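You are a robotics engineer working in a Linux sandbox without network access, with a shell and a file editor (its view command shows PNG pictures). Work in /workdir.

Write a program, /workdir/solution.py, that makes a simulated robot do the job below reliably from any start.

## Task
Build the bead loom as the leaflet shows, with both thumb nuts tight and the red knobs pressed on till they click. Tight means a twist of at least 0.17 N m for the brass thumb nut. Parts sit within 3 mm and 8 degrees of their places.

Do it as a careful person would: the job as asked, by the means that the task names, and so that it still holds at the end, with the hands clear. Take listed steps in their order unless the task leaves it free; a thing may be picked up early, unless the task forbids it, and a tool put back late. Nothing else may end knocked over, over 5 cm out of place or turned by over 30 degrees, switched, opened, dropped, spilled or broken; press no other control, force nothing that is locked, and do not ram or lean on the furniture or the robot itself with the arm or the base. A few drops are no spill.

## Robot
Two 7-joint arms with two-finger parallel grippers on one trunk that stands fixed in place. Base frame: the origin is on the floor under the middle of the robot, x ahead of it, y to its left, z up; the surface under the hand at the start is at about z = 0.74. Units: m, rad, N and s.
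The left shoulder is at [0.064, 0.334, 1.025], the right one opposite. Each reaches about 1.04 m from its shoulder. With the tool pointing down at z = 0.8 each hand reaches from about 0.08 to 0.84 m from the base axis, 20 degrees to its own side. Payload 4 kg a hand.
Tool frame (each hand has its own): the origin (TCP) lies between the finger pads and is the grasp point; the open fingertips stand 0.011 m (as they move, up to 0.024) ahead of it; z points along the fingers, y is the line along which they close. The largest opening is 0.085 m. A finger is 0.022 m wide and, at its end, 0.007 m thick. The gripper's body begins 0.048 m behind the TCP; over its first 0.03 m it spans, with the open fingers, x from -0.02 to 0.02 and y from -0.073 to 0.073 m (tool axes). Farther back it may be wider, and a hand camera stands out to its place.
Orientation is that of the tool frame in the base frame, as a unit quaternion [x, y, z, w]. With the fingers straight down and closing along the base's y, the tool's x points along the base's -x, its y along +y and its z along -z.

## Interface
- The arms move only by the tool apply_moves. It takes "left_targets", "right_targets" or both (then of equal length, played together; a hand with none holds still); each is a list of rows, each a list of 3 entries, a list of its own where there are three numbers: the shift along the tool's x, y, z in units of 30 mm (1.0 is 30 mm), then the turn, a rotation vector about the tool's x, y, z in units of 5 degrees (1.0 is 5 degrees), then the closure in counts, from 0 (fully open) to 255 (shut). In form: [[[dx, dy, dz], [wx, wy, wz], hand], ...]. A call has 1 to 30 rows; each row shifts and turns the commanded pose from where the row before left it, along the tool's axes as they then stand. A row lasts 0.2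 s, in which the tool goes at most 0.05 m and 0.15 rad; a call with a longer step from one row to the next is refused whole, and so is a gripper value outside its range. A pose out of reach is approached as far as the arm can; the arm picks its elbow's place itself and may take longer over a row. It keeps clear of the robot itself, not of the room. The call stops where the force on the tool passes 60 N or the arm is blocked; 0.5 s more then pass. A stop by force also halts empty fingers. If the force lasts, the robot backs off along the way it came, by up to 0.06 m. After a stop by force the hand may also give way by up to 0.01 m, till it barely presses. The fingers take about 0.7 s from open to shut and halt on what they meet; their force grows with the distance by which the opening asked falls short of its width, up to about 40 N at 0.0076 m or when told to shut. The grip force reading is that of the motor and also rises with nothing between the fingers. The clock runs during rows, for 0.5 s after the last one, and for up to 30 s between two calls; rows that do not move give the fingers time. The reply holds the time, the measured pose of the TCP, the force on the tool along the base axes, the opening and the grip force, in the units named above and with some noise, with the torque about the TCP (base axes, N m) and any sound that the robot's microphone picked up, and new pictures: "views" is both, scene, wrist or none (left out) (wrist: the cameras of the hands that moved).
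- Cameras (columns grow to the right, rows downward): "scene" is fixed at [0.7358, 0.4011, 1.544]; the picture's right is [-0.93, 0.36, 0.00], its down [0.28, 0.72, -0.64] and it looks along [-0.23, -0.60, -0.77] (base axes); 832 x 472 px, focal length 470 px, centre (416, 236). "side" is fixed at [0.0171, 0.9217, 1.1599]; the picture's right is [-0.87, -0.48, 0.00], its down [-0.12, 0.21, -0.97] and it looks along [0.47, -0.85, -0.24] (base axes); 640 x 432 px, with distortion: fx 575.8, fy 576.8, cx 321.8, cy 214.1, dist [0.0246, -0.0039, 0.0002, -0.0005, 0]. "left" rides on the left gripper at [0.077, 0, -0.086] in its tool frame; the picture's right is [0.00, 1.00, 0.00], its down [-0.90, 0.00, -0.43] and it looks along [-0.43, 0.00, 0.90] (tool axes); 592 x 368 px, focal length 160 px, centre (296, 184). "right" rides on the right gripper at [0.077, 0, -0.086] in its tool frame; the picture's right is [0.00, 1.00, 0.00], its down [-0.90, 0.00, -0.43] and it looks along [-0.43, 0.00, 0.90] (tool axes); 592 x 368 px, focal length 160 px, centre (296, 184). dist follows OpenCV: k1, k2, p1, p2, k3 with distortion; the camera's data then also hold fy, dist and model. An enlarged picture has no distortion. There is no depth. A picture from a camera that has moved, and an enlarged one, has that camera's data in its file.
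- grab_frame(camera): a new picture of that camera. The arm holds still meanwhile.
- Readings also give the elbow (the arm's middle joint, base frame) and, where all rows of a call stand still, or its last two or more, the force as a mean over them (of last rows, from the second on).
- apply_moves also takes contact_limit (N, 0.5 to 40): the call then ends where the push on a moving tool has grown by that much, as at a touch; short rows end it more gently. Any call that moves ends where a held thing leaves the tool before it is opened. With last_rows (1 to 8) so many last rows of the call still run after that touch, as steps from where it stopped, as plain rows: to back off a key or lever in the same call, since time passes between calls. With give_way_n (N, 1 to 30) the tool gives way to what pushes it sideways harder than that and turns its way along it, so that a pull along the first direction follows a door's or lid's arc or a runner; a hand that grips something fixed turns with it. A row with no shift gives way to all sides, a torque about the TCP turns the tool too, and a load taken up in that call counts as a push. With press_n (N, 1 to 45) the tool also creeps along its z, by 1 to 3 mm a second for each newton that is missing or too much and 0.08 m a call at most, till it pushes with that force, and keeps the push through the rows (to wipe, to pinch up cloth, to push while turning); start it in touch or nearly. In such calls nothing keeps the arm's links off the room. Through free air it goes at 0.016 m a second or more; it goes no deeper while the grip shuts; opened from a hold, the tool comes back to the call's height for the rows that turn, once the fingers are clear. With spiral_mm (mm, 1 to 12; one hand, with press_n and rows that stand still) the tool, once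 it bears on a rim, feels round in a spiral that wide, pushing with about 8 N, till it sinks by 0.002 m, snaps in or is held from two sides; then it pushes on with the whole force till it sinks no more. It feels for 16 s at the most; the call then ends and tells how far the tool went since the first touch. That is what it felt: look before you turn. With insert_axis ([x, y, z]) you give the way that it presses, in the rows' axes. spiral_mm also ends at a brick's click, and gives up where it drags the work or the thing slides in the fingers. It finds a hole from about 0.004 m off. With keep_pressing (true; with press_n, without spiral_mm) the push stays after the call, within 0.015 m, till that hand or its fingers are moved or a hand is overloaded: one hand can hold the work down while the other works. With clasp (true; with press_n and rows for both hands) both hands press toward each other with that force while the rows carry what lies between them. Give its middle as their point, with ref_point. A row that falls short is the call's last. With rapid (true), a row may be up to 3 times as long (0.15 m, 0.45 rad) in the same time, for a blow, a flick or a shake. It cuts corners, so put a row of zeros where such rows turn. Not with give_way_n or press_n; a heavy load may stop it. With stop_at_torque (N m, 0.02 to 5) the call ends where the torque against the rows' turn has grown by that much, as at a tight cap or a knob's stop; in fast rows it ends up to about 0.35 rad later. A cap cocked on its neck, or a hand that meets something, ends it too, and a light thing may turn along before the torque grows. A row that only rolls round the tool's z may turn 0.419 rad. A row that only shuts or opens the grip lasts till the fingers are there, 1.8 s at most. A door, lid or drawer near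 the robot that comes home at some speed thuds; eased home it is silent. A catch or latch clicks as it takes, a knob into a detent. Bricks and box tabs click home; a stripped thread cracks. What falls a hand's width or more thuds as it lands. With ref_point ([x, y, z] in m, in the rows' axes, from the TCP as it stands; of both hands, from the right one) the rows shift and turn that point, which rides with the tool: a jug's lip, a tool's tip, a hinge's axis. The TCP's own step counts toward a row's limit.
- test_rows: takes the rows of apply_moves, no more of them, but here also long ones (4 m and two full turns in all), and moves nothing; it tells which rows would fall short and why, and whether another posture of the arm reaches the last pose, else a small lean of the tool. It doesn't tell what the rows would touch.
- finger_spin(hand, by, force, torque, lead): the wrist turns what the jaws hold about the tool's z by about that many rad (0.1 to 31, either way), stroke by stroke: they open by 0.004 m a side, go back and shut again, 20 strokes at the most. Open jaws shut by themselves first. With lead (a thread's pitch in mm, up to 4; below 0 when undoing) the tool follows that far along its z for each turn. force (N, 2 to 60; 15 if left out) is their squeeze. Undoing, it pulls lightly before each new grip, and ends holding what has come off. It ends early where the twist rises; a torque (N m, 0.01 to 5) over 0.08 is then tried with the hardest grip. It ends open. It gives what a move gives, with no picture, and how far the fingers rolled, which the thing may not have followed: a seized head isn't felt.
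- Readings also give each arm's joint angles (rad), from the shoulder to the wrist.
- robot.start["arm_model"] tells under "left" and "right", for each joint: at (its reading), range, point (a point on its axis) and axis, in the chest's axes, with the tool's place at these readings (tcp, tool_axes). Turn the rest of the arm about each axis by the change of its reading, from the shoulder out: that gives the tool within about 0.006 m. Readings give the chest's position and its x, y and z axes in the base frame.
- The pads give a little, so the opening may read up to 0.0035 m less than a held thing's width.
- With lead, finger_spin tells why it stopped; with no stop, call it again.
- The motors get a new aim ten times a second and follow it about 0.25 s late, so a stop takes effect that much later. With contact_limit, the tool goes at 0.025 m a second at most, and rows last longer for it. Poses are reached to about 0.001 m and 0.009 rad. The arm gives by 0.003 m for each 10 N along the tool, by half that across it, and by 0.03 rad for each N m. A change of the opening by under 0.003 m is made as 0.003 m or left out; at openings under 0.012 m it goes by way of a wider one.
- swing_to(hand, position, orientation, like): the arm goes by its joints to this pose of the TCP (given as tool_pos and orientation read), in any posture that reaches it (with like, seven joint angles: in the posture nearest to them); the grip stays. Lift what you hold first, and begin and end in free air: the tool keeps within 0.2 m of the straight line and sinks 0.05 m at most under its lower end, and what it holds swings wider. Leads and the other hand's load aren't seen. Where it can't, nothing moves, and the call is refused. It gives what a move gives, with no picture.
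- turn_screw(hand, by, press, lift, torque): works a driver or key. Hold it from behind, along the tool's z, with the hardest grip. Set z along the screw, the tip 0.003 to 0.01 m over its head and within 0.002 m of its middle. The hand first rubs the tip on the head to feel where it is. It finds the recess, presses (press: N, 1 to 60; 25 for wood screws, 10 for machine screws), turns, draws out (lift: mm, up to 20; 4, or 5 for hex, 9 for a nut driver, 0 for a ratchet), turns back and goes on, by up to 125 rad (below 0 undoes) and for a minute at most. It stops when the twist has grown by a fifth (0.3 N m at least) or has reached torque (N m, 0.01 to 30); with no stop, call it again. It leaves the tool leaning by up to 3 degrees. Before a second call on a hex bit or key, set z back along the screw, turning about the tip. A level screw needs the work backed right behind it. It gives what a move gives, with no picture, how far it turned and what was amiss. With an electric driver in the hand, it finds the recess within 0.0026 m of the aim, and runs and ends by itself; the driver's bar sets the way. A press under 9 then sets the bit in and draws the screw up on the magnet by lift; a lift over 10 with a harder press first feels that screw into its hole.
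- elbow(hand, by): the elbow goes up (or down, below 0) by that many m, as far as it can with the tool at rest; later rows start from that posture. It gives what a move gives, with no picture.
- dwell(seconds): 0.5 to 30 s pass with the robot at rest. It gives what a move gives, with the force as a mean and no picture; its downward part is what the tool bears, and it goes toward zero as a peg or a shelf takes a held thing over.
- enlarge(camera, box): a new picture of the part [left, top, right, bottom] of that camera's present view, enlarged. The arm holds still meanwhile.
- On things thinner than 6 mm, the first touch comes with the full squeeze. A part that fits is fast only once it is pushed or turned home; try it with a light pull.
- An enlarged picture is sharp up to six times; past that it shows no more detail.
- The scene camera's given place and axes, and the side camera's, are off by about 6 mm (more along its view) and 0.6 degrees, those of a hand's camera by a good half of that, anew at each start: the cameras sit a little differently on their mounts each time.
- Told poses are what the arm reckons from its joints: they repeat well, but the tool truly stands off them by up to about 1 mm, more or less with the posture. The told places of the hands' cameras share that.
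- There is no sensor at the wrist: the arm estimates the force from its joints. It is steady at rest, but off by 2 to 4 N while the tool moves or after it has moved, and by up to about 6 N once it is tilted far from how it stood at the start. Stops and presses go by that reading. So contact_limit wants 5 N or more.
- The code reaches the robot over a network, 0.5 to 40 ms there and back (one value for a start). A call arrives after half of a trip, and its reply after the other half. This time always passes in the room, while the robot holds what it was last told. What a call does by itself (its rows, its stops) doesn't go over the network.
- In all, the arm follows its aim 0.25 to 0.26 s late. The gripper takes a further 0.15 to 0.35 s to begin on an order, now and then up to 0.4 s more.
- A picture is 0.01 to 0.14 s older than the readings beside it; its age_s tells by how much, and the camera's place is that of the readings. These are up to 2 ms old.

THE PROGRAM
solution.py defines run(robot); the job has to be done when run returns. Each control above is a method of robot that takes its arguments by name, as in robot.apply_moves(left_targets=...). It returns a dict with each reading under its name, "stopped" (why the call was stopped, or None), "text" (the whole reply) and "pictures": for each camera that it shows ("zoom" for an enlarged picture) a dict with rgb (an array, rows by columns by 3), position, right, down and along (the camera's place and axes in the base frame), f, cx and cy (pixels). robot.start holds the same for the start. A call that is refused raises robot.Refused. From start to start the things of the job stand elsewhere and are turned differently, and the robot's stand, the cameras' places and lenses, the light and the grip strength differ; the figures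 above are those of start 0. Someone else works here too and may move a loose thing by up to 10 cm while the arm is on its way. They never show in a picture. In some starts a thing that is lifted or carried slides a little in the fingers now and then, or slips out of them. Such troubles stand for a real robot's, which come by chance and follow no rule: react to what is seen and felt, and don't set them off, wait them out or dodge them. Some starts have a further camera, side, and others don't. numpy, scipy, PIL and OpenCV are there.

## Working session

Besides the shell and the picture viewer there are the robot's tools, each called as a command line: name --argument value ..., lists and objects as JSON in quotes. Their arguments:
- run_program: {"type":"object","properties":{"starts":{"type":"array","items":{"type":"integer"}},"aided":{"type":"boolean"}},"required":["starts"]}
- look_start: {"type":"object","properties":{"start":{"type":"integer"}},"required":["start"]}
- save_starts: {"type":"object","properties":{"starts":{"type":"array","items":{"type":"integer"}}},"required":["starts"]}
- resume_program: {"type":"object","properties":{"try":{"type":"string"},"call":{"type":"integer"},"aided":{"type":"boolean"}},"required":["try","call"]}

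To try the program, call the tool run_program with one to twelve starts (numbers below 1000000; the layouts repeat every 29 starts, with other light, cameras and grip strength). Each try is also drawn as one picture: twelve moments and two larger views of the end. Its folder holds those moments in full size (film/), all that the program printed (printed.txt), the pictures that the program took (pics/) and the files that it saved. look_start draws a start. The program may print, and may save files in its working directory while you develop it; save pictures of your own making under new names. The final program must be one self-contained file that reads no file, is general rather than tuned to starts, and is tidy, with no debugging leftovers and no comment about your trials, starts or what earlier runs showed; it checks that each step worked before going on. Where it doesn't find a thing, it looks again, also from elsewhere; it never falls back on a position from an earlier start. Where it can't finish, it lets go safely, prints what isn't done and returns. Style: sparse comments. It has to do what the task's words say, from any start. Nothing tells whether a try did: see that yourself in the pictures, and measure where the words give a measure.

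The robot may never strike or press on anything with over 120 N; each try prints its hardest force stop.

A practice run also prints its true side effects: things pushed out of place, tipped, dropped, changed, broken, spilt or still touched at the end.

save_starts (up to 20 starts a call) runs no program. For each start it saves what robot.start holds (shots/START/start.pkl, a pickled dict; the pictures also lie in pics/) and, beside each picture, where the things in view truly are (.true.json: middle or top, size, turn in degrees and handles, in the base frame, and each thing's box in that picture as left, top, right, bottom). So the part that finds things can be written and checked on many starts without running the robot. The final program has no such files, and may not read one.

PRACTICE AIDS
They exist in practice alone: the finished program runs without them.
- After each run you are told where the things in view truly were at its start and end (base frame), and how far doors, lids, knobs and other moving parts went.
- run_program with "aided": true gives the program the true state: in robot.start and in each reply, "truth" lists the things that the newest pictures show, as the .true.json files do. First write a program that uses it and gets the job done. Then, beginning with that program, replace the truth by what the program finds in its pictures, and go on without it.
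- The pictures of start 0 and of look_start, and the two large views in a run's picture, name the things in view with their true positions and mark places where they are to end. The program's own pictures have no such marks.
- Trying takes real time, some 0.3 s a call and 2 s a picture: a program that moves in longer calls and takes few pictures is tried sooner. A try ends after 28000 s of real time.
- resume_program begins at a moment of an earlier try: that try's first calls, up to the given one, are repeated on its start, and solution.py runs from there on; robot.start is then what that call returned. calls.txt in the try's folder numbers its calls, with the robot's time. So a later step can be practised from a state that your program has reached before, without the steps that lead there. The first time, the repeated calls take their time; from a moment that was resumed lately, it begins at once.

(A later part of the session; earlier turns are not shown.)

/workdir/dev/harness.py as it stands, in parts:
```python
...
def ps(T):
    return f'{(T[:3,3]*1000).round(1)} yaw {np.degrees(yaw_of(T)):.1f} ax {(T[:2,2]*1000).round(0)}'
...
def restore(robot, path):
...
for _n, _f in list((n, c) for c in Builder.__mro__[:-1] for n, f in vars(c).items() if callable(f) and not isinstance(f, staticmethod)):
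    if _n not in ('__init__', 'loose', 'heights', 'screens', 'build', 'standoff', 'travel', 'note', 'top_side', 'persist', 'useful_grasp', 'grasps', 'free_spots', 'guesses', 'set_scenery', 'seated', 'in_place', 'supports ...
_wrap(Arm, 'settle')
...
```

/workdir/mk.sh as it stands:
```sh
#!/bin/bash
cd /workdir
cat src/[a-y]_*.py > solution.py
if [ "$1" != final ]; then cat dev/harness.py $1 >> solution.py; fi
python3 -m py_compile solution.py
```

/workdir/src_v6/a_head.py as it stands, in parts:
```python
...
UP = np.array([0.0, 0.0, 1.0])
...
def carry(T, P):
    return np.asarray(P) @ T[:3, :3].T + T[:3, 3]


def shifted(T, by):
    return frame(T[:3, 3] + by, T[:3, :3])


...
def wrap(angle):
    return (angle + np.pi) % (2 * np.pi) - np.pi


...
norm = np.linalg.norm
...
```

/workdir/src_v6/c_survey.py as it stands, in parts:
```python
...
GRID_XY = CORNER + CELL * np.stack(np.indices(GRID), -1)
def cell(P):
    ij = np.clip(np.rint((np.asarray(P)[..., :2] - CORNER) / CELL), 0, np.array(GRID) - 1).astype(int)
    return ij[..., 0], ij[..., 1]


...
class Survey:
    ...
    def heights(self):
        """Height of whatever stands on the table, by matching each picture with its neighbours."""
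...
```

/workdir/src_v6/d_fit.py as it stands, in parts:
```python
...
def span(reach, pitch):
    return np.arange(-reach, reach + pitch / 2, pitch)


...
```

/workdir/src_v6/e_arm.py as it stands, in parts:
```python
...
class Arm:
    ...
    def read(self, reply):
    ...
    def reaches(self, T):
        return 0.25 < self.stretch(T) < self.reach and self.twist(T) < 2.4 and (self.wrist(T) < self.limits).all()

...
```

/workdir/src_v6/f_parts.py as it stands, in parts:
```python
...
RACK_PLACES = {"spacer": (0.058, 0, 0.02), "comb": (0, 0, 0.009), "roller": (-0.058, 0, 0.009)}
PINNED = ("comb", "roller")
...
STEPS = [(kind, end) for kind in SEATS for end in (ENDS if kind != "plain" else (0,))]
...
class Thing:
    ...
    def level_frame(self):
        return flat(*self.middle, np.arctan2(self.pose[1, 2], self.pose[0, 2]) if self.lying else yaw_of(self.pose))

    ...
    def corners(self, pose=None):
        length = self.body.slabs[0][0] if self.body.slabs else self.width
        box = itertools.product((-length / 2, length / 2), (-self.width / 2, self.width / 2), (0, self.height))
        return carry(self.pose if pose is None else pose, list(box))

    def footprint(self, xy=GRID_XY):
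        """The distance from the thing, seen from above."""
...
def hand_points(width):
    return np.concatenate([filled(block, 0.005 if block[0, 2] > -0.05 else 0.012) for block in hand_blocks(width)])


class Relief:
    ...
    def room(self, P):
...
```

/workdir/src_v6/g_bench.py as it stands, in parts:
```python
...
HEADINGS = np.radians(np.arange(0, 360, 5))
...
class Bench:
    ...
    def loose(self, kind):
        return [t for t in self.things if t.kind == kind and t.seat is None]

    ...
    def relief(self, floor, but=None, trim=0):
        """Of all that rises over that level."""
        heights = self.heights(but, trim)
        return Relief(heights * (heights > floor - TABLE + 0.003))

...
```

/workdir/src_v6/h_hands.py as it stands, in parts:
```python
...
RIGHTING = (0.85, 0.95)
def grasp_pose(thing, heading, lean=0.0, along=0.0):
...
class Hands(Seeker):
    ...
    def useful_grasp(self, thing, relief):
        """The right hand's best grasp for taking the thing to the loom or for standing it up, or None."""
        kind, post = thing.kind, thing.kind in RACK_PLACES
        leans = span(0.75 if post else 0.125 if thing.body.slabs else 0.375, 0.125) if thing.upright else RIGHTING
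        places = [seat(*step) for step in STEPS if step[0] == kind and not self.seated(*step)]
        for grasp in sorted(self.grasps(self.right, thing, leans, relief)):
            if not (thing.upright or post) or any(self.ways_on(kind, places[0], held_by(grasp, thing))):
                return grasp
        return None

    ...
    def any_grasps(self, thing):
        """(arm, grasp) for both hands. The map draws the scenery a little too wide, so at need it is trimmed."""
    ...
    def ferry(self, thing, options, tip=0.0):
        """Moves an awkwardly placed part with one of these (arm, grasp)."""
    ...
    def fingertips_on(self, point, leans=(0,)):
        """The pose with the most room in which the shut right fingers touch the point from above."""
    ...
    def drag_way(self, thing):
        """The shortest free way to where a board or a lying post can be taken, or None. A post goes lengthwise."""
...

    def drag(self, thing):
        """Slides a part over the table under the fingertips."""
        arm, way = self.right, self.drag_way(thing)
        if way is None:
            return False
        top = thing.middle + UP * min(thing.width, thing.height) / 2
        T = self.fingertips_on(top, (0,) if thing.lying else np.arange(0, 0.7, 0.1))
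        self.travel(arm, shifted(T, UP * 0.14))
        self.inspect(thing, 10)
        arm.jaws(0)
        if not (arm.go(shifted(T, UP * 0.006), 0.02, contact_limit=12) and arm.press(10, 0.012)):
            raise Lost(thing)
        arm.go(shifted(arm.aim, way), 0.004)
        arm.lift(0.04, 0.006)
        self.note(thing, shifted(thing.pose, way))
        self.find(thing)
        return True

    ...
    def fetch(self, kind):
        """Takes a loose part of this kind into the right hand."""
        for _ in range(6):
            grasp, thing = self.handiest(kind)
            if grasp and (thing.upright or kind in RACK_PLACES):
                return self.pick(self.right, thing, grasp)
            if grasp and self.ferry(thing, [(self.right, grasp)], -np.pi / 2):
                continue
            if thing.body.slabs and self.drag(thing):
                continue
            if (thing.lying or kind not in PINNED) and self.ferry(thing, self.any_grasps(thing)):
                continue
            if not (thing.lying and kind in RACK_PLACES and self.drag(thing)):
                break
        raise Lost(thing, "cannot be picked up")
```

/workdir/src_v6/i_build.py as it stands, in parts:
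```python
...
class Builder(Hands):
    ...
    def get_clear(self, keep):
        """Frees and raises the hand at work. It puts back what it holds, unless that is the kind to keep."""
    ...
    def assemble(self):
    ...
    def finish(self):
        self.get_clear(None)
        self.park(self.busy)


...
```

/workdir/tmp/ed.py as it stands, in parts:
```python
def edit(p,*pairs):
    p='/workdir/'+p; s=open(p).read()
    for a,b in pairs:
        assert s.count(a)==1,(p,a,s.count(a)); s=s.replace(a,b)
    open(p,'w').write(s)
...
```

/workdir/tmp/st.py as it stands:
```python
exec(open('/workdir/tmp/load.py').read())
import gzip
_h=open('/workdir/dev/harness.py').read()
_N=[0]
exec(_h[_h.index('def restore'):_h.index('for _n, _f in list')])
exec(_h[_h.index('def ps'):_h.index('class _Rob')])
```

View /workdir/runs/043_start65/dbg_464_around_c472.jpg

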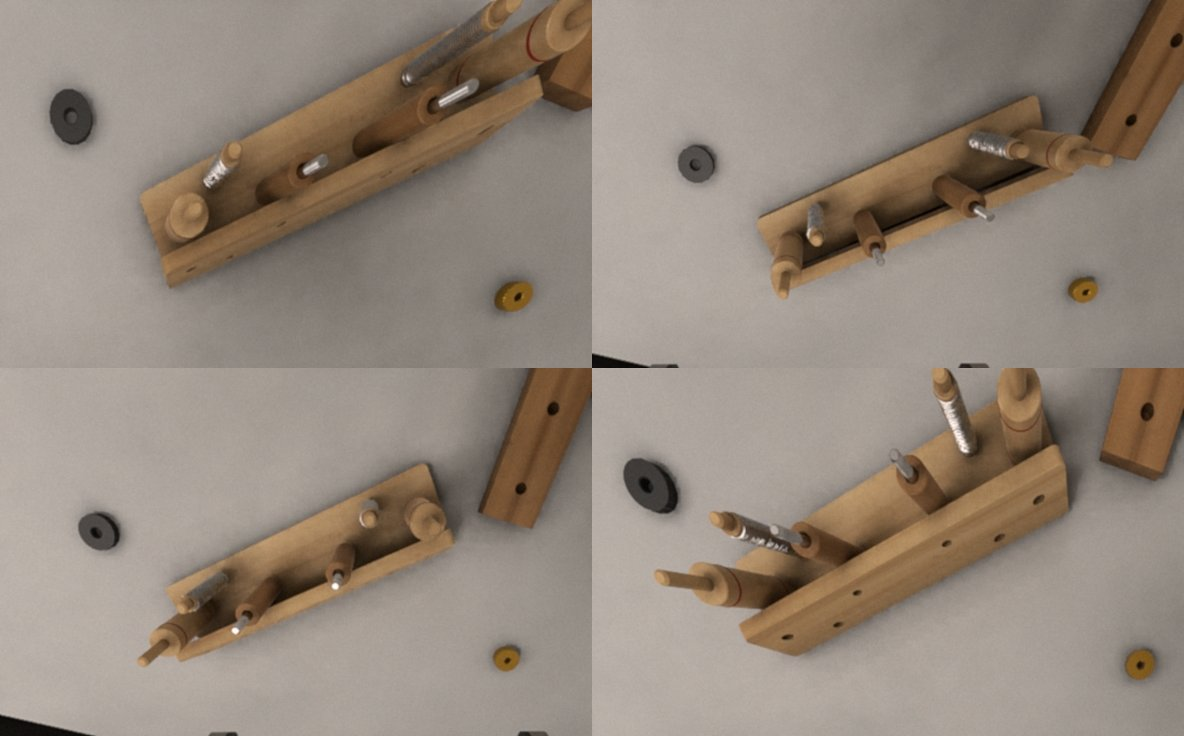

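View /workdir/runs/043_start63/dbg_879_around_c897.jpg

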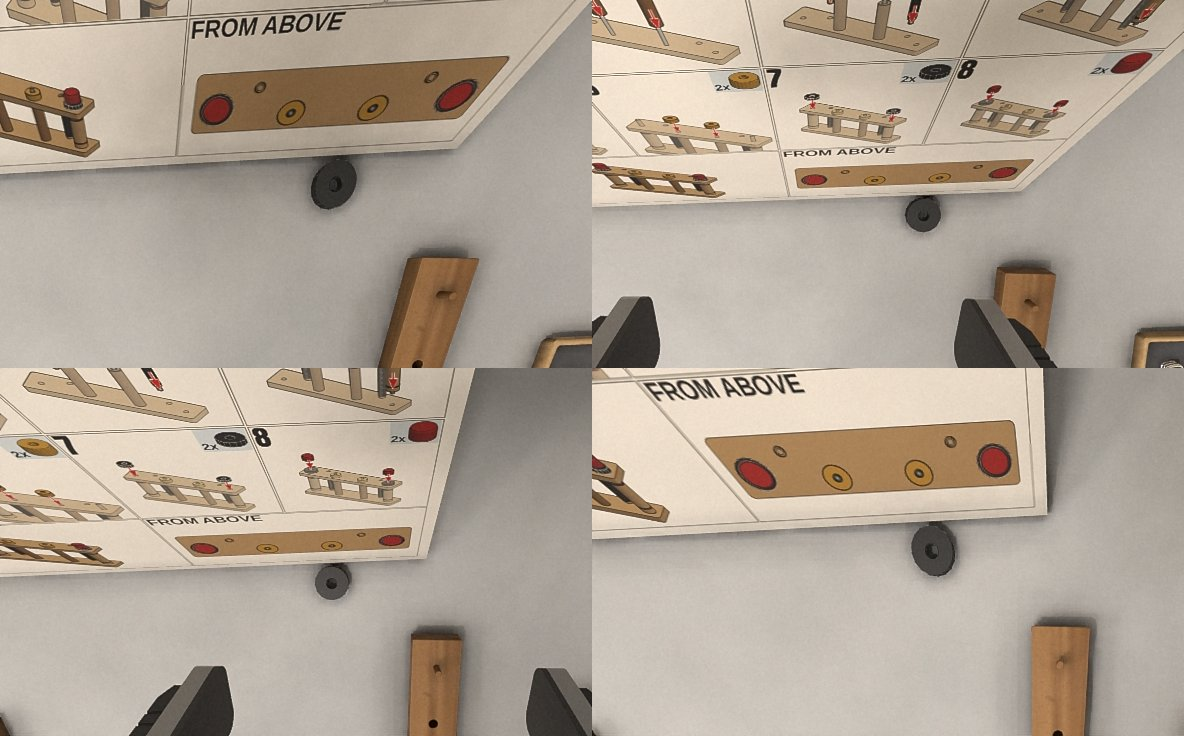

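```bash
cd /workdir && cat > tmp/d63.py <<'E'
exec(open('/workdir/tmp/st.py').read())
b=restore(None,'/workdir/runs/043_start63/state_0905_take_in.pkl')
t=b.loose('disc')[0]; t.lost=False
print(t.middle, b.right.reach, b.right.limits, b.right.shoulder)
i,j=cell(t.middle)
H=b.heights(t)
print((H[i-4:i+30:1,j-16:j+17:4]*1000).round(0))
print(len(b.any_grasps(t)))
for lean in np.arange(0,1,.1):
    n=0;m=0
    for h in HEADINGS:
        T=grasp_pose(t,h,lean)
        r=b.right.reaches(T) and b.right.reaches(shifted(T,UP*.025))
        n+=r
        m+= r and b.relief(t.underside,t,2).room(carry(T,hand_points(t.width+.007)))>0 if abs(wrap(h))<.5 else 0
    print(lean,n,m)
t0=time.time(); print(b.drag_way(t), time.time()-t0)
print(ps(b.fingertips_on(t.middle+UP*.0045,np.arange(0,.7,.1))))
E
python3 tmp/d63.py
```

```text
[ 0.761 -0.392  0.745] 0.7192404511794455 [2.2  1.95 2.4 ] [ 0.06  -0.33   1.025]
[[  0.   0.   0.   0.   0.   0.   0.   0.   9.]
 [  0.   0.   0.   0.   0.   0.   0.   9.   9.]
 [  0.   0.   0.   0.   0.   0.   0.   9.   9.]
 [  0.   0.   0.   0.   0.   0.   0.   9.   9.]
 [  0.   0.   0.   0.   0.   0.   0.   9.   9.]
 [  9.   9.   0.   0.   0.   0.   0.   9.   9.]
 [  9.   9.   0.   0.   0.   0.   0.   9.   9.]
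 [  9.   9.   0.   0.   0.   0.   0.   9.   9.]
 [  9.   9.   0.   0.   0.   0.   0.   9.   9.]
 [  9.   9.   0.   0.   0.   0.   0.   9.   9.]
 [ 34.  34.  15.   0.   0.   0.   9.   9.   9.]
 [ 34.  34.  28.   0.   0.   0.   9.   9.   9.]
 [ 34.  34.  28.   0.   0.   0.  28.  28.  28.]
 [ 34.  34.  28.   0.   0.   0.  28.  28.  28.]
 [ 34.  34.  28.  28.  28.  28.  28.  28.  28.]
 [ 34.  34.  28.  28.  34.  28.  28.  28.  28.]
 [ 39.  34.  34.  34.  34.  28.  28.  28.  39.]
 [ 39.  39.  39.  34.  34.  28.  28.  39.  39.]
 [ 45.  39.  39.  39.  39.  39.  39.  39.  39.]
 [ 50.  50.  50.  39.  39.  39.  39.  39.  39.]
 [ 50.  55.  50.  45.  45.  45.  65.  60.  60.]
 [ 50.  55.  55.  60.  60.  60.  65.  60.  60.]
 [ 60.  60.  60.  60.  60.  60.  65.  60.  60.]
 [ 60.  60.  60.  60.  60.  60.  65.  60.  60.]
 [ 60.  60.  65.  65.  60.  60.  65.  60.  60.]
 [ 65.  65.  65.  65.  60.  60.  65.  65.  79.]
 [ 65.  65.  65.  65.  60.  60.  65.  87.  79.]
 [ 87.  87.  87.  87.  87.  87.  87.  87.  83.]
 [ 91.  91.  87.  87.  87.  87.  87.  91.  83.]
 [ 91.  95.  95.  87.  87.  87.  87.  91.  83.]
 [ 95.  95.  99. 103. 107.  91.  91.  91.  95.]
 [ 99.  99.  99. 103. 107. 107.  99.  99. 114.]
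 [103. 103. 103. 103. 107. 110. 107. 107. 114.]
 [107. 107. 107. 107. 110. 110. 107. 107. 114.]]
0
0.0 55 0
0.1 45 0
0.2 39 0
0.30000000000000004 37 0
0.4 37 0
0.5 35 0
0.6000000000000001 35 0
0.7000000000000001 30 0
0.8 22 0
0.9 16 0
[-0.025  0.002 -0.   ] 1.690340280532837
[ 760.8 -392.3  772.7] yaw -80.0 ax [0. 0.]
```

```bash
cd /workdir && cat > tmp/e1.py <<'E'
exec(open('/workdir/tmp/ed.py').read())
edit('src/h_hands.py',
('''        leans = span(0.75 if post else 0.125 if thing.body.slabs else 0.375, 0.125) if thing.upright else RIGHTING
''','''        most = 0.75 if post else 0.125 if thing.body.slabs else 0.375
        leans = span(most, 0.125) if thing.upright else RIGHTING if thing.lying else ()
'''),
('''    def drag(self, thing):
        """Slides a part over the table under the fingertips."""
        arm, way = self.right, self.drag_way(thing)
        if way is None:
            return False
        top = thing.middle + UP * min(thing.width, thing.height) / 2
''','''    def topple_way(self, thing):
        """Toward the freer side of a board that stands on edge."""
        heights, across = self.heights(thing), 0.05 * thing.level_frame()[:3, 1]
        return min((across, -across), key=lambda way: heights[thing.footprint(GRID_XY - way[:2]) < 0.02].sum())

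    def drag(self, thing):
        """Slides a part over the table under the fingertips, or pulls it over."""
        arm, way = self.right, self.drag_way(thing) if thing.upright or thing.lying else self.topple_way(thing)
        if way is None:
            return False
        top = np.mean(sorted(thing.corners(), key=lambda corner: corner[2])[4:], 0)
'''),
('''            if thing.body.slabs and self.drag(thing):
                continue
            if (thing.lying or kind not in PINNED) and self.ferry(thing, self.any_grasps(thing)):
                continue
            if not (thing.lying and kind in RACK_PLACES and self.drag(thing)):
                break
''','''            if thing.body.slabs and self.drag(thing):
                continue
            if (thing.lying or kind not in PINNED) and self.ferry(thing, self.any_grasps(thing)):
                continue
            if (thing.upright and kind in RACK_PLACES) or not self.drag(thing):
                break
'''))
edit('dev/harness.py',("'guesses', ","'guesses', 'board_guesses', 'round_guesses', 'post_guesses', "))
E
python3 tmp/e1.py
cat > dev/r.py <<'E'
_CASES = [('043_start65/state_0464_find', 7), ('043_start63/state_0871_take_in', 11)]
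def main(robot):
    c, n = min(_CASES, key=lambda c: norm(restore(robot, f'/workdir/runs/{c[0]}.pkl').right.at - robot.start['right_tool_pos']))
    b = restore(robot, f'/workdir/runs/{c}.pkl'); STEPS[n:] = []
    b.get_clear(None)
    b.assemble()
    b.finish()
E
./mk.sh dev/r.py; sed -n '462,466p' runs/043_start65/calls.txt | cut -c1-150; sed -n '869,873p' runs/043_start63/calls.txt | cut -c1-150
```

```text
462 824.8 s apply_moves
463 826.3 s apply_moves
464 827.0 s apply_moves
465 831.5 s apply_moves
466 831.5 s enlarge
869 1520.1 s enlarge
870 1522.6 s apply_moves
871 1522.7 s enlarge
872 1529.2 s apply_moves
873 1532.4 s apply_moves
```

resume_program --try "043_start65" --call 464 --aided true

```text
start 65: the program ran to its end; ended at 1142 s after 129 calls; force stops 0; side effects: none; picture: runs/044_start65/film.png
truly, at the start (base frame, m): bolted loom side middle [0.462, -0.214, 0.801], turned -51.0 degrees; plain loom side middle [0.673, -0.167, 0.746], turned 97.0 degrees; oak spacer tube middle [0.705, 0.036, 0.8], turned -93.0 degrees; spring comb middle [0.647, 0.039, 0.8], turned -93.0 degrees; warp roller middle [0.589, 0.042, 0.812], turned -93.0 degrees; black ratchet disc middle [0.433, -0.035, 0.744], turned -38.0 degrees; oak spacer tube middle [0.688, -0.373, 0.8], turned -89.0 degrees; spring comb middle [0.63, -0.374, 0.8], turned -89.0 degrees; warp roller middle [0.572, -0.375, 0.812], turned -89.0 degrees; black ratchet disc middle [0.814, -0.427, 0.744], turned -147.0 degrees; brass thumb nut middle [0.818, 0.161, 0.745], turned 159.0 degrees; red roller knob middle [0.459, 0.089, 0.75], turned -58.0 degrees; brass thumb nut middle [0.422, -0.435, 0.745], turned 177.0 degrees; red roller knob middle [0.674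, -0.44, 0.75], turned 81.0 degrees; gold barrel bead middle [0.554, -0.536, 0.749], turned -110.0 degrees; silver ribbed spacer middle [0.554, -0.58, 0.748], turned -73.0 degrees
truly, at the end (base frame, m): bolted loom side middle [0.464, -0.213, 0.801], turned -50.0 degrees; plain loom side middle [0.464, -0.212, 0.838], turned -50.0 degrees; oak spacer tube middle [0.431, -0.191, 0.792], turned -95.0 degrees; spring comb middle [0.523, -0.26, 0.792], turned -100.0 degrees; warp roller middle [0.531, -0.299, 0.804], turned -40.0 degrees; black ratchet disc middle [0.433, -0.035, 0.744], turned -38.0 degrees; oak spacer tube middle [0.48, -0.249, 0.792], turned -20.0 degrees; spring comb middle [0.426, -0.147, 0.792], turned -6.0 degrees; warp roller middle [0.389, -0.133, 0.804], turned -92.0 degrees; black ratchet disc middle [0.814, -0.427, 0.744], turned -147.0 degrees; brass thumb nut middle [0.818, 0.161, 0.745], turned 159.0 degrees; red roller knob middle [0.459, 0.089, 0.75], turned -58.0 degrees; brass thumb nut middle [0.422, -0.435, 0.745], turned 177.0 degrees; red roller knob middle [0.674, -0.44, 0.75], turned 81.0 degrees; white pot lid middle [0.397, 0.445, 0.745], turned -90.0 degrees; teal cord reel middle [0.487, 0.42, 0.757], turned -90.0 degrees
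real 1132 s; []
```

resume_program --try "043_start63" --call 871 --aided true

```text
start 63: the program ran to its end; ended at 1684 s after 84 calls; force stops 0; side effects: none; picture: runs/045_start63/film.png
truly, at the start (base frame, m): bolted loom side middle [0.415, -0.287, 0.801], turned -73.0 degrees; plain loom side middle [0.684, -0.272, 0.746], turned -82.0 degrees; oak spacer tube middle [0.609, -0.037, 0.8], turned -79.0 degrees; spring comb middle [0.552, -0.048, 0.8], turned -79.0 degrees; warp roller middle [0.495, -0.059, 0.812], turned -79.0 degrees; black ratchet disc middle [0.72, -0.09, 0.744], turned 36.0 degrees; oak spacer tube middle [0.679, -0.486, 0.8], turned -93.0 degrees; spring comb middle [0.621, -0.483, 0.8], turned -93.0 degrees; warp roller middle [0.563, -0.479, 0.812], turned -93.0 degrees; black ratchet disc middle [0.843, -0.523, 0.744], turned -49.0 degrees; brass thumb nut middle [0.787, 0.027, 0.745], turned 19.0 degrees; red roller knob middle [0.428, -0.015, 0.75], turned 131.0 degrees; brass thumb nut middle [0.658, -0.567, 0.745], turned -110.0 degrees; red roller knob middle [0.519, -0.347, 0.75], turned 176.0 degrees; long divider middle [0.632, 0.53, 0.76], turned -90.0 degrees; teal cord reel middle [0.487, 0.32, 0.757], turned -90.0 degrees
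truly, at the end (base frame, m): bolted loom side middle [0.402, -0.288, 0.801], turned -81.0 degrees; plain loom side middle [0.402, -0.288, 0.838], turned -81.0 degrees; oak spacer tube middle [0.396, -0.327, 0.792], turned -86.0 degrees; spring comb middle [0.428, -0.36, 0.792], turned -121.0 degrees; warp roller middle [0.414, -0.397, 0.804], turned -123.0 degrees; black ratchet disc middle [0.381, -0.181, 0.848], turned 66.0 degrees; oak spacer tube middle [0.385, -0.253, 0.792], turned -98.0 degrees; spring comb middle [0.404, -0.213, 0.792], turned -41.0 degrees; warp roller middle [0.38, -0.182, 0.804], turned -111.0 degrees; black ratchet disc middle [0.415, -0.397, 0.848], turned 43.0 degrees; brass thumb nut middle [0.396, -0.328, 0.849], turned -3.0 degrees; red roller knob middle [0.428, -0.015, 0.75], turned 131.0 degrees; brass thumb nut middle [0.384, -0.253, 0.849], turned -143.0 degrees; red roller knob middle [0.519, -0.347, 0.75], turned 176.0 degrees; gold barrel bead middle [0.554, -0.636, 0.749], turned -110.0 degrees; silver ribbed spacer middle [0.554, -0.68, 0.748], turned -73.0 degrees
real 1509 s; []
```

```bash
cd /workdir && ./mk.sh && tail -3 solution.py && df -h /workdir | tail -1 && free -m && cat tmp/brief.py
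```

```text
    except Exception: log(traceback.format_exc()); print(traceback.format_exc().strip().split('\n')[-1][-100:])
    pickle.dump(_FITS, open('fits.pkl', 'wb'))
    print('real', round(time.time() - _T0), 's;', _SUM)
/dev/vda        252G   16G   66G  20% /
               total        used        free      shared  buff/cache   available
Mem:            3984         406        2782          13        1062        3578
Swap:              0           0           0
import sys,re
for r in sys.argv[1:]:
    out=[]; last=None; t=''; tw=0
    for l in open(f'/workdir/runs/{r}/log.txt'):
        m=re.match(r'\[(\d+)\] +(.*)',l)
        if not m: continue
        prev,t=t,m[2]
        if t.startswith('step '): out.append(f'\n  {m[1]} {t[5:].strip()}:')
        elif not out: continue
        elif t.startswith('fit bolted'):
            p=re.search(r'\[ *(\S+) +(\S+) .*?\] yaw (\S+)',t); p=[float(p[i]) for i in (1,2,3)]
            if last and max(abs(a-b) for a,b in zip(p,last))>1.6: out.append('loom(%.1f,%.1f,%.1f)'%tuple(a-b for a,b in zip(p,last)))
            last=p
        elif 'since the first touch' in t: out.append('spiral'+str([round(float(v)*1000,1) for v in re.search(r'touch: \[(.*?)\]',t)[1].split(',')]).replace(' ',''))
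        elif 'spiral' in t: out.append('spiral?')
        elif t.startswith('!!!'): out.append(t[2:60].replace(' the ',' ').replace(' is not where it was','').replace(' slipped out of fingers','').strip())
        elif 'heard' in t: out.append(re.search(r"heard: (.*?)'",t)[1])
        elif t.startswith('in_hand'):
            p=re.search(r'\[ *(\S+) +(\S+) +(\S+) *\] yaw \S+ ax \[ *(\S+) +(\S+) *\]',t); p=[float(p[i]) for i in (1,2,3,4,5)]
            if ih and (abs(p[0]-ih[0])>1.2 or abs(p[2]-ih[2])>1.2): out.append('slid(%.1f,%.1f,%.0f)'%(p[0]-ih[0],p[2]-ih[2],p[3]-ih[3]))
            ih=p
        elif t.startswith('pick '): ih=None
        elif t.startswith(('ferry','drag')): out.append(t.split()[0])
        elif t.startswith('try_twist'): tw=1
        elif t.startswith('->') and tw:
            tw=0
            if float(t[3:])>.08: out.append('tw'+t[4:])
        elif t.startswith('left '): out.append('held')
        elif 'out of reach' in t: out.append('REACH')
    print(r,re.sub(r'\n  \d+ \w+ -?\d:(?= \n|$)','',' '.join(out)).replace('\n ',' |'))
```

run_program --starts '[116,117,118,119,120,121,122,123,124,125]'

```text
start 116: the program ran to its end; ended at 1355 s after 896 calls; force stops 0; side effects: none; picture: runs/046_start116/film.png
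truly, at the start (base frame, m): bolted loom side middle [0.448, -0.181, 0.801], turned -22.0 degrees; plain loom side middle [0.693, -0.151, 0.746], turned -87.0 degrees; oak spacer tube middle [0.607, -0.013, 0.8], turned -80.0 degrees; spring comb middle [0.55, -0.023, 0.8], turned -80.0 degrees; warp roller middle [0.493, -0.033, 0.812], turned -80.0 degrees; black ratchet disc middle [0.685, 0.111, 0.744], turned -73.0 degrees; oak spacer tube middle [0.632, -0.416, 0.8], turned -94.0 degrees; spring comb middle [0.574, -0.412, 0.8], turned -94.0 degrees; warp roller middle [0.516, -0.408, 0.812], turned -94.0 degrees; black ratchet disc middle [0.615, -0.209, 0.744], turned -19.0 degrees; brass thumb nut middle [0.368, 0.098, 0.745], turned 139.0 degrees; red roller knob middle [0.809, 0.093, 0.75], turned 109.0 degrees; brass thumb nut middle [0.615, -0.34, 0.745], turned 101.0 degrees; red roller knob middle [0.509, -0.332, 0.75], turned -153.0 degrees; gold barrel bead middle [0.554, -0.536, 0.749], turned -110.0 degrees; silver ribbed spacer middle [0.6, -0.536, 0.748], turned -81.0 degrees
truly, at the end (base frame, m): bolted loom side middle [0.455, -0.183, 0.801], turned -25.0 degrees; plain loom side middle [0.454, -0.183, 0.838], turned -25.0 degrees; oak spacer tube middle [0.415, -0.178, 0.792], turned -84.0 degrees; spring comb middle [0.527, -0.203, 0.792], turned -84.0 degrees; warp roller middle [0.551, -0.235, 0.804], turned -151.0 degrees; black ratchet disc middle [0.354, -0.141, 0.848], turned -66.0 degrees; oak spacer tube middle [0.483, -0.211, 0.792], turned -91.0 degrees; spring comb middle [0.394, -0.139, 0.792], turned -127.0 degrees; warp roller middle [0.354, -0.141, 0.804], turned -94.0 degrees; black ratchet disc middle [0.551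, -0.235, 0.848], turned -26.0 degrees; brass thumb nut middle [0.415, -0.178, 0.849], turned 111.0 degrees; red roller knob middle [0.551, -0.235, 0.864], turned 114.0 degrees; brass thumb nut middle [0.484, -0.21, 0.849], turned 79.0 degrees; red roller knob middle [0.354, -0.141, 0.864], turned -102.0 degrees; white pot lid middle [0.397, 0.445, 0.745], turned -90.0 degrees; teal cord reel middle [0.487, 0.42, 0.757], turned -90.0 degrees
real 2027 s; []

start 117: the program ran to its end; ended at 1776 s after 1011 calls; force stops 0; side effects: none; picture: runs/046_start117/film.png
truly, at the start (base frame, m): bolted loom side middle [0.572, -0.172, 0.801], turned -96.0 degrees; plain loom side middle [0.668, -0.18, 0.746], turned -91.0 degrees; oak spacer tube middle [0.622, 0.048, 0.8], turned -74.0 degrees; spring comb middle [0.566, 0.032, 0.8], turned -74.0 degrees; warp roller middle [0.51, 0.016, 0.812], turned -74.0 degrees; black ratchet disc middle [0.395, 0.094, 0.744], turned -131.0 degrees; oak spacer tube middle [0.677, -0.39, 0.8], turned -92.0 degrees; spring comb middle [0.619, -0.388, 0.8], turned -92.0 degrees; warp roller middle [0.561, -0.386, 0.812], turned -92.0 degrees; black ratchet disc middle [0.377, -0.263, 0.744], turned 119.0 degrees; brass thumb nut middle [0.669, 0.15, 0.745], turned -174.0 degrees; red roller knob middle [0.744, 0.098, 0.75], turned 146.0 degrees; brass thumb nut middle [0.762, -0.42, 0.745], turned 132.0 degrees; red roller knob middle [0.455, -0.225, 0.75], turned 46.0 degrees; oak parts rack middle [0.566, 0.032, 0.758], turned -74.0 degrees; gold barrel bead middle [0.554, -0.536, 0.749], turned -110.0 degrees
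truly, at the end (base frame, m): bolted loom side middle [0.565, -0.172, 0.801], turned -101.0 degrees; plain loom side middle [0.565, -0.171, 0.838], turned -101.0 degrees; oak spacer tube middle [0.547, -0.207, 0.792], turned -81.0 degrees; spring comb middle [0.593, -0.101, 0.792], turned -82.0 degrees; warp roller middle [0.54, -0.278, 0.804], turned -75.0 degrees; black ratchet disc middle [0.581, -0.063, 0.848], turned -133.0 degrees; oak spacer tube middle [0.56, -0.132, 0.792], turned -97.0 degrees; spring comb middle [0.565, -0.247, 0.792], turned -78.0 degrees; warp roller middle [0.58, -0.063, 0.804], turned -142.0 degrees; black ratchet disc middle [0.54, -0.278, 0.848], turned 118.0 degrees; brass thumb nut middle [0.546, -0.207, 0.849], turned 161.0 degrees; red roller knob middle [0.54, -0.278, 0.864], turned -151.0 degrees; brass thumb nut middle [0.56, -0.132, 0.849], turned -177.0 degrees; red roller knob middle [0.58, -0.063, 0.864], turned 72.0 degrees; white pot lid middle [0.397, 0.445, 0.745], turned -90.0 degrees; teal cord reel middle [0.487, 0.42, 0.757], turned -90.0 degrees
real 2565 s; ['146:line_up:the comb slipped out of the fingers', '246:line_up:the comb slipped out of the fingers', '405:line_up:the plain side slipped out of the fingers']

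start 118: the program ran to its end; ended at 1277 s after 786 calls; force stops 0; side effects: none; picture: runs/046_start118/film.png
truly, at the start (base frame, m): bolted loom side middle [0.471, 0.075, 0.801], turned -171.0 degrees; plain loom side middle [0.635, -0.272, 0.746], turned -92.0 degrees; oak spacer tube middle [0.597, -0.021, 0.8], turned -80.0 degrees; spring comb middle [0.54, -0.031, 0.8], turned -80.0 degrees; warp roller middle [0.482, -0.041, 0.812], turned -80.0 degrees; black ratchet disc middle [0.746, 0.069, 0.744], turned -87.0 degrees; oak spacer tube middle [0.635, -0.459, 0.8], turned -93.0 degrees; spring comb middle [0.577, -0.456, 0.8], turned -93.0 degrees; warp roller middle [0.519, -0.453, 0.812], turned -93.0 degrees; black ratchet disc middle [0.738, -0.45, 0.744], turned 170.0 degrees; brass thumb nut middle [0.666, -0.106, 0.745], turned -143.0 degrees; red roller knob middle [0.736, -0.086, 0.75], turned 165.0 degrees; brass thumb nut middle [0.47, -0.2, 0.745], turned 42.0 degrees; red roller knob middle [0.795, -0.518, 0.75], turned 126.0 degrees; oak parts rack middle [0.577, -0.456, 0.758], turned -93.0 degrees; oak parts rack middle [0.54, -0.031, 0.758], turned -80.0 degrees
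truly, at the end (base frame, m): bolted loom side middle [0.473, 0.073, 0.801], turned -175.0 degrees; plain loom side middle [0.474, 0.073, 0.838], turned -175.0 degrees; oak spacer tube middle [0.51, 0.088, 0.792], turned -79.0 degrees; spring comb middle [0.401, 0.053, 0.792], turned -70.0 degrees; warp roller middle [0.364, 0.069, 0.804], turned -130.0 degrees; black ratchet disc middle [0.365, 0.069, 0.848], turned -83.0 degrees; oak spacer tube middle [0.434, 0.082, 0.792], turned -92.0 degrees; spring comb middle [0.548, 0.065, 0.792], turned -96.0 degrees; warp roller middle [0.582, 0.087, 0.804], turned -63.0 degrees; black ratchet disc middle [0.582, 0.087, 0.848], turned -82.0 degrees; brass thumb nut middle [0.51, 0.088, 0.849], turned -167.0 degrees; red roller knob middle [0.364, 0.069, 0.864], turned 168.0 degrees; brass thumb nut middle [0.434, 0.082, 0.849], turned 12.0 degrees; red roller knob middle [0.582, 0.087, 0.864], turned 126.0 degrees; gold barrel bead middle [0.554, -0.586, 0.749], turned -110.0 degrees; white pot lid middle [0.397, 0.395, 0.745], turned -90.0 degrees
real 1803 s; []

start 119: the program ran to its end; ended at 1257 s after 827 calls; force stops 0; side effects: none; picture: runs/046_start119/film.png
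truly, at the start (base frame, m): bolted loom side middle [0.481, -0.276, 0.801], turned 69.0 degrees; plain loom side middle [0.662, -0.283, 0.746], turned -88.0 degrees; oak spacer tube middle [0.717, -0.085, 0.8], turned -95.0 degrees; spring comb middle [0.659, -0.08, 0.8], turned -95.0 degrees; warp roller middle [0.602, -0.075, 0.812], turned -95.0 degrees; black ratchet disc middle [0.507, -0.003, 0.744], turned 166.0 degrees; oak spacer tube middle [0.729, -0.493, 0.8], turned -105.0 degrees; spring comb middle [0.673, -0.477, 0.8], turned -105.0 degrees; warp roller middle [0.617, -0.462, 0.812], turned -105.0 degrees; black ratchet disc middle [0.745, -0.389, 0.744], turned -150.0 degrees; brass thumb nut middle [0.617, 0.05, 0.745], turned 119.0 degrees; red roller knob middle [0.369, -0.178, 0.75], turned -169.0 degrees; brass thumb nut middle [0.544, -0.47, 0.745], turned 71.0 degrees; red roller knob middle [0.449, -0.495, 0.75], turned -59.0 degrees; gold barrel bead middle [0.554, -0.636, 0.749], turned -110.0 degrees; silver ribbed spacer middle [0.554, -0.68, 0.748], turned -73.0 degrees
truly, at the end (base frame, m): bolted loom side middle [0.488, -0.27, 0.801], turned 68.0 degrees; plain loom side middle [0.487, -0.271, 0.838], turned 68.0 degrees; oak spacer tube middle [0.485, -0.31, 0.792], turned -96.0 degrees; spring comb middle [0.502, -0.196, 0.792], turned -37.0 degrees; warp roller middle [0.533, -0.171, 0.804], turned -92.0 degrees; black ratchet disc middle [0.452, -0.374, 0.848], turned 167.0 degrees; oak spacer tube middle [0.513, -0.239, 0.792], turned -106.0 degrees; spring comb middle [0.447, -0.334, 0.792], turned -89.0 degrees; warp roller middle [0.452, -0.373, 0.804], turned -171.0 degrees; black ratchet disc middle [0.532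, -0.17, 0.848], turned -92.0 degrees; brass thumb nut middle [0.485, -0.31, 0.849], turned 95.0 degrees; red roller knob middle [0.452, -0.373, 0.864], turned -170.0 degrees; brass thumb nut middle [0.513, -0.239, 0.849], turned 46.0 degrees; red roller knob middle [0.533, -0.171, 0.864], turned -55.0 degrees; gold barrel bead middle [0.554, -0.636, 0.749], turned -110.0 degrees; silver ribbed spacer middle [0.554, -0.68, 0.748], turned -73.0 degrees
real 1864 s; []

start 120: the program ran to its end; ended at 1497 s after 951 calls; force stops 0; side effects: none; picture: runs/046_start120/film.png
truly, at the start (base frame, m): bolted loom side middle [0.495, -0.281, 0.801], turned 80.0 degrees; plain loom side middle [0.731, -0.224, 0.746], turned -88.0 degrees; oak spacer tube middle [0.683, -0.006, 0.8], turned -98.0 degrees; spring comb middle [0.626, 0.001, 0.8], turned -98.0 degrees; warp roller middle [0.568, 0.009, 0.812], turned -98.0 degrees; black ratchet disc middle [0.6, 0.097, 0.744], turned 51.0 degrees; oak spacer tube middle [0.67, -0.46, 0.8], turned -87.0 degrees; spring comb middle [0.612, -0.463, 0.8], turned -87.0 degrees; warp roller middle [0.554, -0.466, 0.812], turned -87.0 degrees; black ratchet disc middle [0.91, -0.476, 0.744], turned -115.0 degrees; brass thumb nut middle [0.746, -0.018, 0.745], turned 148.0 degrees; red roller knob middle [0.878, 0.107, 0.75], turned 119.0 degrees; brass thumb nut middle [0.611, -0.285, 0.745], turned -164.0 degrees; red roller knob middle [0.766, -0.397, 0.75], turned 174.0 degrees; oak parts rack middle [0.626, 0.001, 0.758], turned -98.0 degrees; oak parts rack middle [0.612, -0.463, 0.758], turned -87.0 degrees
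truly, at the end (base frame, m): bolted loom side middle [0.486, -0.278, 0.801], turned 75.0 degrees; plain loom side middle [0.486, -0.278, 0.838], turned 75.0 degrees; oak spacer tube middle [0.508, -0.245, 0.792], turned -106.0 degrees; spring comb middle [0.492, -0.203, 0.792], turned -158.0 degrees; warp roller middle [0.52, -0.174, 0.804], turned -90.0 degrees; black ratchet disc middle [0.462, -0.384, 0.848], turned 49.0 degrees; oak spacer tube middle [0.487, -0.317, 0.792], turned -91.0 degrees; spring comb middle [0.453, -0.346, 0.792], turned -57.0 degrees; warp roller middle [0.462, -0.385, 0.804], turned -136.0 degrees; black ratchet disc middle [0.52, -0.174, 0.848], turned 180.0 degrees; brass thumb nut middle [0.508, -0.244, 0.849], turned 127.0 degrees; red roller knob middle [0.52, -0.174, 0.864], turned 96.0 degrees; brass thumb nut middle [0.488, -0.318, 0.849], turned 172.0 degrees; red roller knob middle [0.462, -0.385, 0.864], turned 173.0 degrees; white pot lid middle [0.447, 0.395, 0.745], turned -90.0 degrees; gold barrel bead middle [0.604, -0.586, 0.749], turned -110.0 degrees
real 2139 s; []

start 121: the program ran to its end; ended at 1318 s after 831 calls; force stops 0; side effects: none; picture: runs/046_start121/film.png
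truly, at the start (base frame, m): bolted loom side middle [0.415, -0.287, 0.801], turned -73.0 degrees; plain loom side middle [0.684, -0.273, 0.746], turned -82.0 degrees; oak spacer tube middle [0.609, -0.037, 0.8], turned -79.0 degrees; spring comb middle [0.552, -0.048, 0.8], turned -79.0 degrees; warp roller middle [0.495, -0.06, 0.812], turned -79.0 degrees; black ratchet disc middle [0.72, -0.09, 0.744], turned 36.0 degrees; oak spacer tube middle [0.678, -0.486, 0.8], turned -93.0 degrees; spring comb middle [0.621, -0.483, 0.8], turned -93.0 degrees; warp roller middle [0.563, -0.479, 0.812], turned -93.0 degrees; black ratchet disc middle [0.842, -0.523, 0.744], turned -49.0 degrees; brass thumb nut middle [0.787, 0.027, 0.745], turned 19.0 degrees; red roller knob middle [0.428, -0.015, 0.75], turned 131.0 degrees; brass thumb nut middle [0.658, -0.567, 0.745], turned -110.0 degrees; red roller knob middle [0.519, -0.347, 0.75], turned 176.0 degrees; oak parts rack middle [0.552, -0.048, 0.758], turned -79.0 degrees; gold barrel bead middle [0.554, -0.636, 0.749], turned -110.0 degrees
truly, at the end (base frame, m): bolted loom side middle [0.414, -0.289, 0.801], turned -78.0 degrees; plain loom side middle [0.414, -0.289, 0.838], turned -78.0 degrees; oak spacer tube middle [0.411, -0.328, 0.792], turned -83.0 degrees; spring comb middle [0.444, -0.358, 0.792], turned -126.0 degrees; warp roller middle [0.433, -0.396, 0.804], turned -53.0 degrees; black ratchet disc middle [0.386, -0.183, 0.848], turned 72.0 degrees; oak spacer tube middle [0.394, -0.254, 0.792], turned -94.0 degrees; spring comb middle [0.412, -0.213, 0.792], turned -37.0 degrees; warp roller middle [0.386, -0.183, 0.804], turned -111.0 degrees; black ratchet disc middle [0.433, -0.397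, 0.848], turned -150.0 degrees; brass thumb nut middle [0.411, -0.328, 0.849], turned -3.0 degrees; red roller knob middle [0.386, -0.183, 0.864], turned 133.0 degrees; brass thumb nut middle [0.395, -0.254, 0.849], turned -138.0 degrees; red roller knob middle [0.433, -0.396, 0.864], turned 175.0 degrees; gold barrel bead middle [0.554, -0.636, 0.749], turned -110.0 degrees; silver ribbed spacer middle [0.554, -0.68, 0.748], turned -73.0 degrees
real 2097 s; ['247:inspect:the plain side is not where it was']

start 122: the program ran to its end; ended at 1272 s after 820 calls; force stops 0; side effects: none; picture: runs/046_start122/film.png
truly, at the start (base frame, m): bolted loom side middle [0.565, -0.298, 0.801], turned -91.0 degrees; plain loom side middle [0.669, -0.293, 0.746], turned -89.0 degrees; oak spacer tube middle [0.707, -0.031, 0.8], turned -67.0 degrees; spring comb middle [0.653, -0.054, 0.8], turned -67.0 degrees; warp roller middle [0.6, -0.076, 0.812], turned -67.0 degrees; black ratchet disc middle [0.403, -0.174, 0.744], turned 73.0 degrees; oak spacer tube middle [0.666, -0.478, 0.8], turned -89.0 degrees; spring comb middle [0.608, -0.479, 0.8], turned -89.0 degrees; warp roller middle [0.55, -0.48, 0.812], turned -89.0 degrees; black ratchet disc middle [0.736, -0.366, 0.744], turned 174.0 degrees; brass thumb nut middle [0.514, -0.099, 0.745], turned -43.0 degrees; red roller knob middle [0.649, 0.04, 0.75], turned 29.0 degrees; brass thumb nut middle [0.442, -0.249, 0.745], turned 180.0 degrees; red roller knob middle [0.436, -0.578, 0.75], turned 142.0 degrees; long divider middle [0.632, 0.53, 0.76], turned -90.0 degrees; teal cord reel middle [0.487, 0.32, 0.757], turned -90.0 degrees
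truly, at the end (base frame, m): bolted loom side middle [0.56, -0.298, 0.801], turned -92.0 degrees; plain loom side middle [0.56, -0.298, 0.838], turned -92.0 degrees; oak spacer tube middle [0.547, -0.336, 0.792], turned -71.0 degrees; spring comb middle [0.577, -0.224, 0.792], turned -68.0 degrees; warp roller middle [0.559, -0.189, 0.804], turned -144.0 degrees; black ratchet disc middle [0.56, -0.188, 0.848], turned 81.0 degrees; oak spacer tube middle [0.55, -0.259, 0.792], turned -89.0 degrees; spring comb middle [0.571, -0.373, 0.792], turned -107.0 degrees; warp roller middle [0.552, -0.407, 0.804], turned -26.0 degrees; black ratchet disc middle [0.552, -0.407, 0.848], turned -174.0 degrees; brass thumb nut middle [0.55, -0.26, 0.849], turned -75.0 degrees; red roller knob middle [0.552, -0.407, 0.864], turned 26.0 degrees; brass thumb nut middle [0.547, -0.336, 0.849], turned 90.0 degrees; red roller knob middle [0.559, -0.189, 0.864], turned 132.0 degrees; gold barrel bead middle [0.554, -0.636, 0.749], turned -110.0 degrees; silver ribbed spacer middle [0.554, -0.68, 0.748], turned -73.0 degrees
real 1874 s; ['288:pick:the thumb nut slipped out of the fingers']

start 123: the program ran to its end; ended at 1338 s after 875 calls; force stops 0; side effects: none; picture: runs/046_start123/film.png
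truly, at the start (base frame, m): bolted loom side middle [0.462, -0.214, 0.801], turned -51.0 degrees; plain loom side middle [0.673, -0.167, 0.746], turned 97.0 degrees; oak spacer tube middle [0.705, 0.036, 0.8], turned -93.0 degrees; spring comb middle [0.647, 0.039, 0.8], turned -93.0 degrees; warp roller middle [0.589, 0.042, 0.812], turned -93.0 degrees; black ratchet disc middle [0.433, -0.035, 0.744], turned -38.0 degrees; oak spacer tube middle [0.688, -0.373, 0.8], turned -89.0 degrees; spring comb middle [0.63, -0.374, 0.8], turned -89.0 degrees; warp roller middle [0.572, -0.375, 0.812], turned -89.0 degrees; black ratchet disc middle [0.814, -0.427, 0.744], turned -147.0 degrees; brass thumb nut middle [0.818, 0.161, 0.745], turned 159.0 degrees; red roller knob middle [0.459, 0.089, 0.75], turned -58.0 degrees; brass thumb nut middle [0.422, -0.435, 0.745], turned 177.0 degrees; red roller knob middle [0.674, -0.44, 0.75], turned 81.0 degrees; silver ribbed spacer middle [0.554, -0.58, 0.748], turned -73.0 degrees; gold barrel bead middle [0.554, -0.536, 0.749], turned -110.0 degrees
truly, at the end (base frame, m): bolted loom side middle [0.46, -0.216, 0.801], turned -54.0 degrees; plain loom side middle [0.459, -0.216, 0.838], turned -54.0 degrees; oak spacer tube middle [0.472, -0.254, 0.792], turned -95.0 degrees; spring comb middle [0.514, -0.268, 0.792], turned -109.0 degrees; warp roller middle [0.52, -0.308, 0.804], turned -43.0 degrees; black ratchet disc middle [0.392, -0.13, 0.848], turned -39.0 degrees; oak spacer tube middle [0.428, -0.192, 0.792], turned -91.0 degrees; spring comb middle [0.428, -0.148, 0.792], turned -16.0 degrees; warp roller middle [0.392, -0.13, 0.804], turned -86.0 degrees; black ratchet disc middle [0.52, -0.307,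 0.848], turned -144.0 degrees; brass thumb nut middle [0.472, -0.254, 0.849], turned 164.0 degrees; red roller knob middle [0.392, -0.13, 0.864], turned -60.0 degrees; brass thumb nut middle [0.428, -0.192, 0.849], turned 158.0 degrees; red roller knob middle [0.52, -0.308, 0.864], turned 110.0 degrees; white pot lid middle [0.397, 0.445, 0.745], turned -90.0 degrees; teal cord reel middle [0.487, 0.42, 0.757], turned -90.0 degrees
real 1989 s; []

start 124: the program ran to its end; ended at 1330 s after 856 calls; force stops 0; side effects: none; picture: runs/046_start124/film.png
truly, at the start (base frame, m): bolted loom side middle [0.504, -0.288, 0.801], turned -106.0 degrees; plain loom side middle [0.714, -0.293, 0.746], turned 96.0 degrees; oak spacer tube middle [0.673, -0.022, 0.8], turned -88.0 degrees; spring comb middle [0.615, -0.024, 0.8], turned -88.0 degrees; warp roller middle [0.557, -0.026, 0.812], turned -88.0 degrees; black ratchet disc middle [0.632, -0.206, 0.744], turned -68.0 degrees; oak spacer tube middle [0.735, -0.493, 0.8], turned -92.0 degrees; spring comb middle [0.677, -0.491, 0.8], turned -92.0 degrees; warp roller middle [0.619, -0.49, 0.812], turned -92.0 degrees; black ratchet disc middle [0.513, -0.559, 0.744], turned 26.0 degrees; brass thumb nut middle [0.792, -0.039, 0.745], turned 120.0 degrees; red roller knob middle [0.558, -0.092, 0.75], turned 153.0 degrees; brass thumb nut middle [0.61, -0.396, 0.745], turned 160.0 degrees; red roller knob middle [0.606, -0.27, 0.75], turned 33.0 degrees; teal cord reel middle [0.537, 0.32, 0.757], turned -90.0 degrees; white pot lid middle [0.447, 0.345, 0.745], turned -90.0 degrees
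truly, at the end (base frame, m): bolted loom side middle [0.488, -0.279, 0.801], turned -117.0 degrees; plain loom side middle [0.488, -0.279, 0.838], turned -117.0 degrees; oak spacer tube middle [0.46, -0.307, 0.792], turned -96.0 degrees; spring comb middle [0.466, -0.351, 0.792], turned 179.0 degrees; warp roller middle [0.433, -0.374, 0.804], turned -102.0 degrees; black ratchet disc middle [0.434, -0.373, 0.848], turned -51.0 degrees; oak spacer tube middle [0.495, -0.24, 0.792], turned -99.0 degrees; spring comb middle [0.535, -0.22, 0.792], turned -73.0 degrees; warp roller middle [0.534, -0.18, 0.804], turned -147.0 degrees; black ratchet disc middle [0.534, -0.18, 0.848], turned 41.0 degrees; brass thumb nut middle [0.46, -0.308, 0.849], turned 94.0 degrees; red roller knob middle [0.433, -0.374, 0.864], turned 140.0 degrees; brass thumb nut middle [0.495, -0.24, 0.849], turned 129.0 degrees; red roller knob middle [0.534, -0.18, 0.864], turned 32.0 degrees; white pot lid middle [0.447, 0.345, 0.745], turned -90.0 degrees; gold barrel bead middle [0.604, -0.636, 0.749], turned -110.0 degrees
real 2089 s; ['251:line_up:the plain side slipped out of the fingers']

start 125: the program ran to its end; ended at 701 s after 463 calls; force stops 0; side effects: none; picture: runs/046_start125/film.png
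truly, at the start (base frame, m): bolted loom side middle [0.504, -0.264, 0.801], turned 174.0 degrees; plain loom side middle [0.698, -0.185, 0.746], turned 89.0 degrees; oak spacer tube middle [0.674, 0.052, 0.8], turned -61.0 degrees; spring comb middle [0.623, 0.024, 0.8], turned -61.0 degrees; warp roller middle [0.573, -0.004, 0.812], turned -61.0 degrees; black ratchet disc middle [0.717, 0.121, 0.744], turned -2.0 degrees; oak spacer tube middle [0.723, -0.376, 0.8], turned -82.0 degrees; spring comb middle [0.666, -0.385, 0.8], turned -82.0 degrees; warp roller middle [0.609, -0.393, 0.812], turned -82.0 degrees; black ratchet disc middle [0.855, -0.479, 0.744], turned -85.0 degrees; brass thumb nut middle [0.398, -0.064, 0.745], turned 44.0 degrees; red roller knob middle [0.553, -0.129, 0.75], turned 92.0 degrees; brass thumb nut middle [0.504, -0.393, 0.745], turned -8.0 degrees; red roller knob middle [0.615, -0.138, 0.75], turned 130.0 degrees; teal cord reel middle [0.487, 0.42, 0.757], turned -90.0 degrees; short divider middle [0.612, 0.417, 0.76], turned 0.0 degrees
truly, at the end (base frame, m): bolted loom side middle [0.507, -0.264, 0.801], turned 174.0 degrees; plain loom side middle [0.508, -0.265, 0.838], turned 174.0 degrees; oak spacer tube middle [0.471, -0.249, 0.792], turned -61.0 degrees; spring comb middle [0.432, -0.271, 0.792], turned -59.0 degrees; warp roller middle [0.399, -0.248, 0.804], turned -111.0 degrees; black ratchet disc middle [0.717, 0.121, 0.744], turned -2.0 degrees; oak spacer tube middle [0.546, -0.257, 0.792], turned -78.0 degrees; spring comb middle [0.579, -0.286, 0.792], turned -91.0 degrees; warp roller middle [0.616, -0.27, 0.804], turned -71.0 degrees; black ratchet disc middle [0.855, -0.479, 0.744], turned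 -85.0 degrees; brass thumb nut middle [0.398, -0.064, 0.745], turned 44.0 degrees; red roller knob middle [0.553, -0.129, 0.75], turned 92.0 degrees; brass thumb nut middle [0.504, -0.393, 0.745], turned -8.0 degrees; red roller knob middle [0.615, -0.138, 0.75], turned 130.0 degrees; brown bracelet cord middle [0.727, -0.65, 0.843], turned -90.0 degrees; crystal barrel middle [0.554, -0.624, 0.754], turned -77.0 degrees
RuntimeError: abort
real 895 s; ['339:find:the thumb nut was not found', '409:find:the thumb nut was not found', '463:find:the thumb nut was not found']
```

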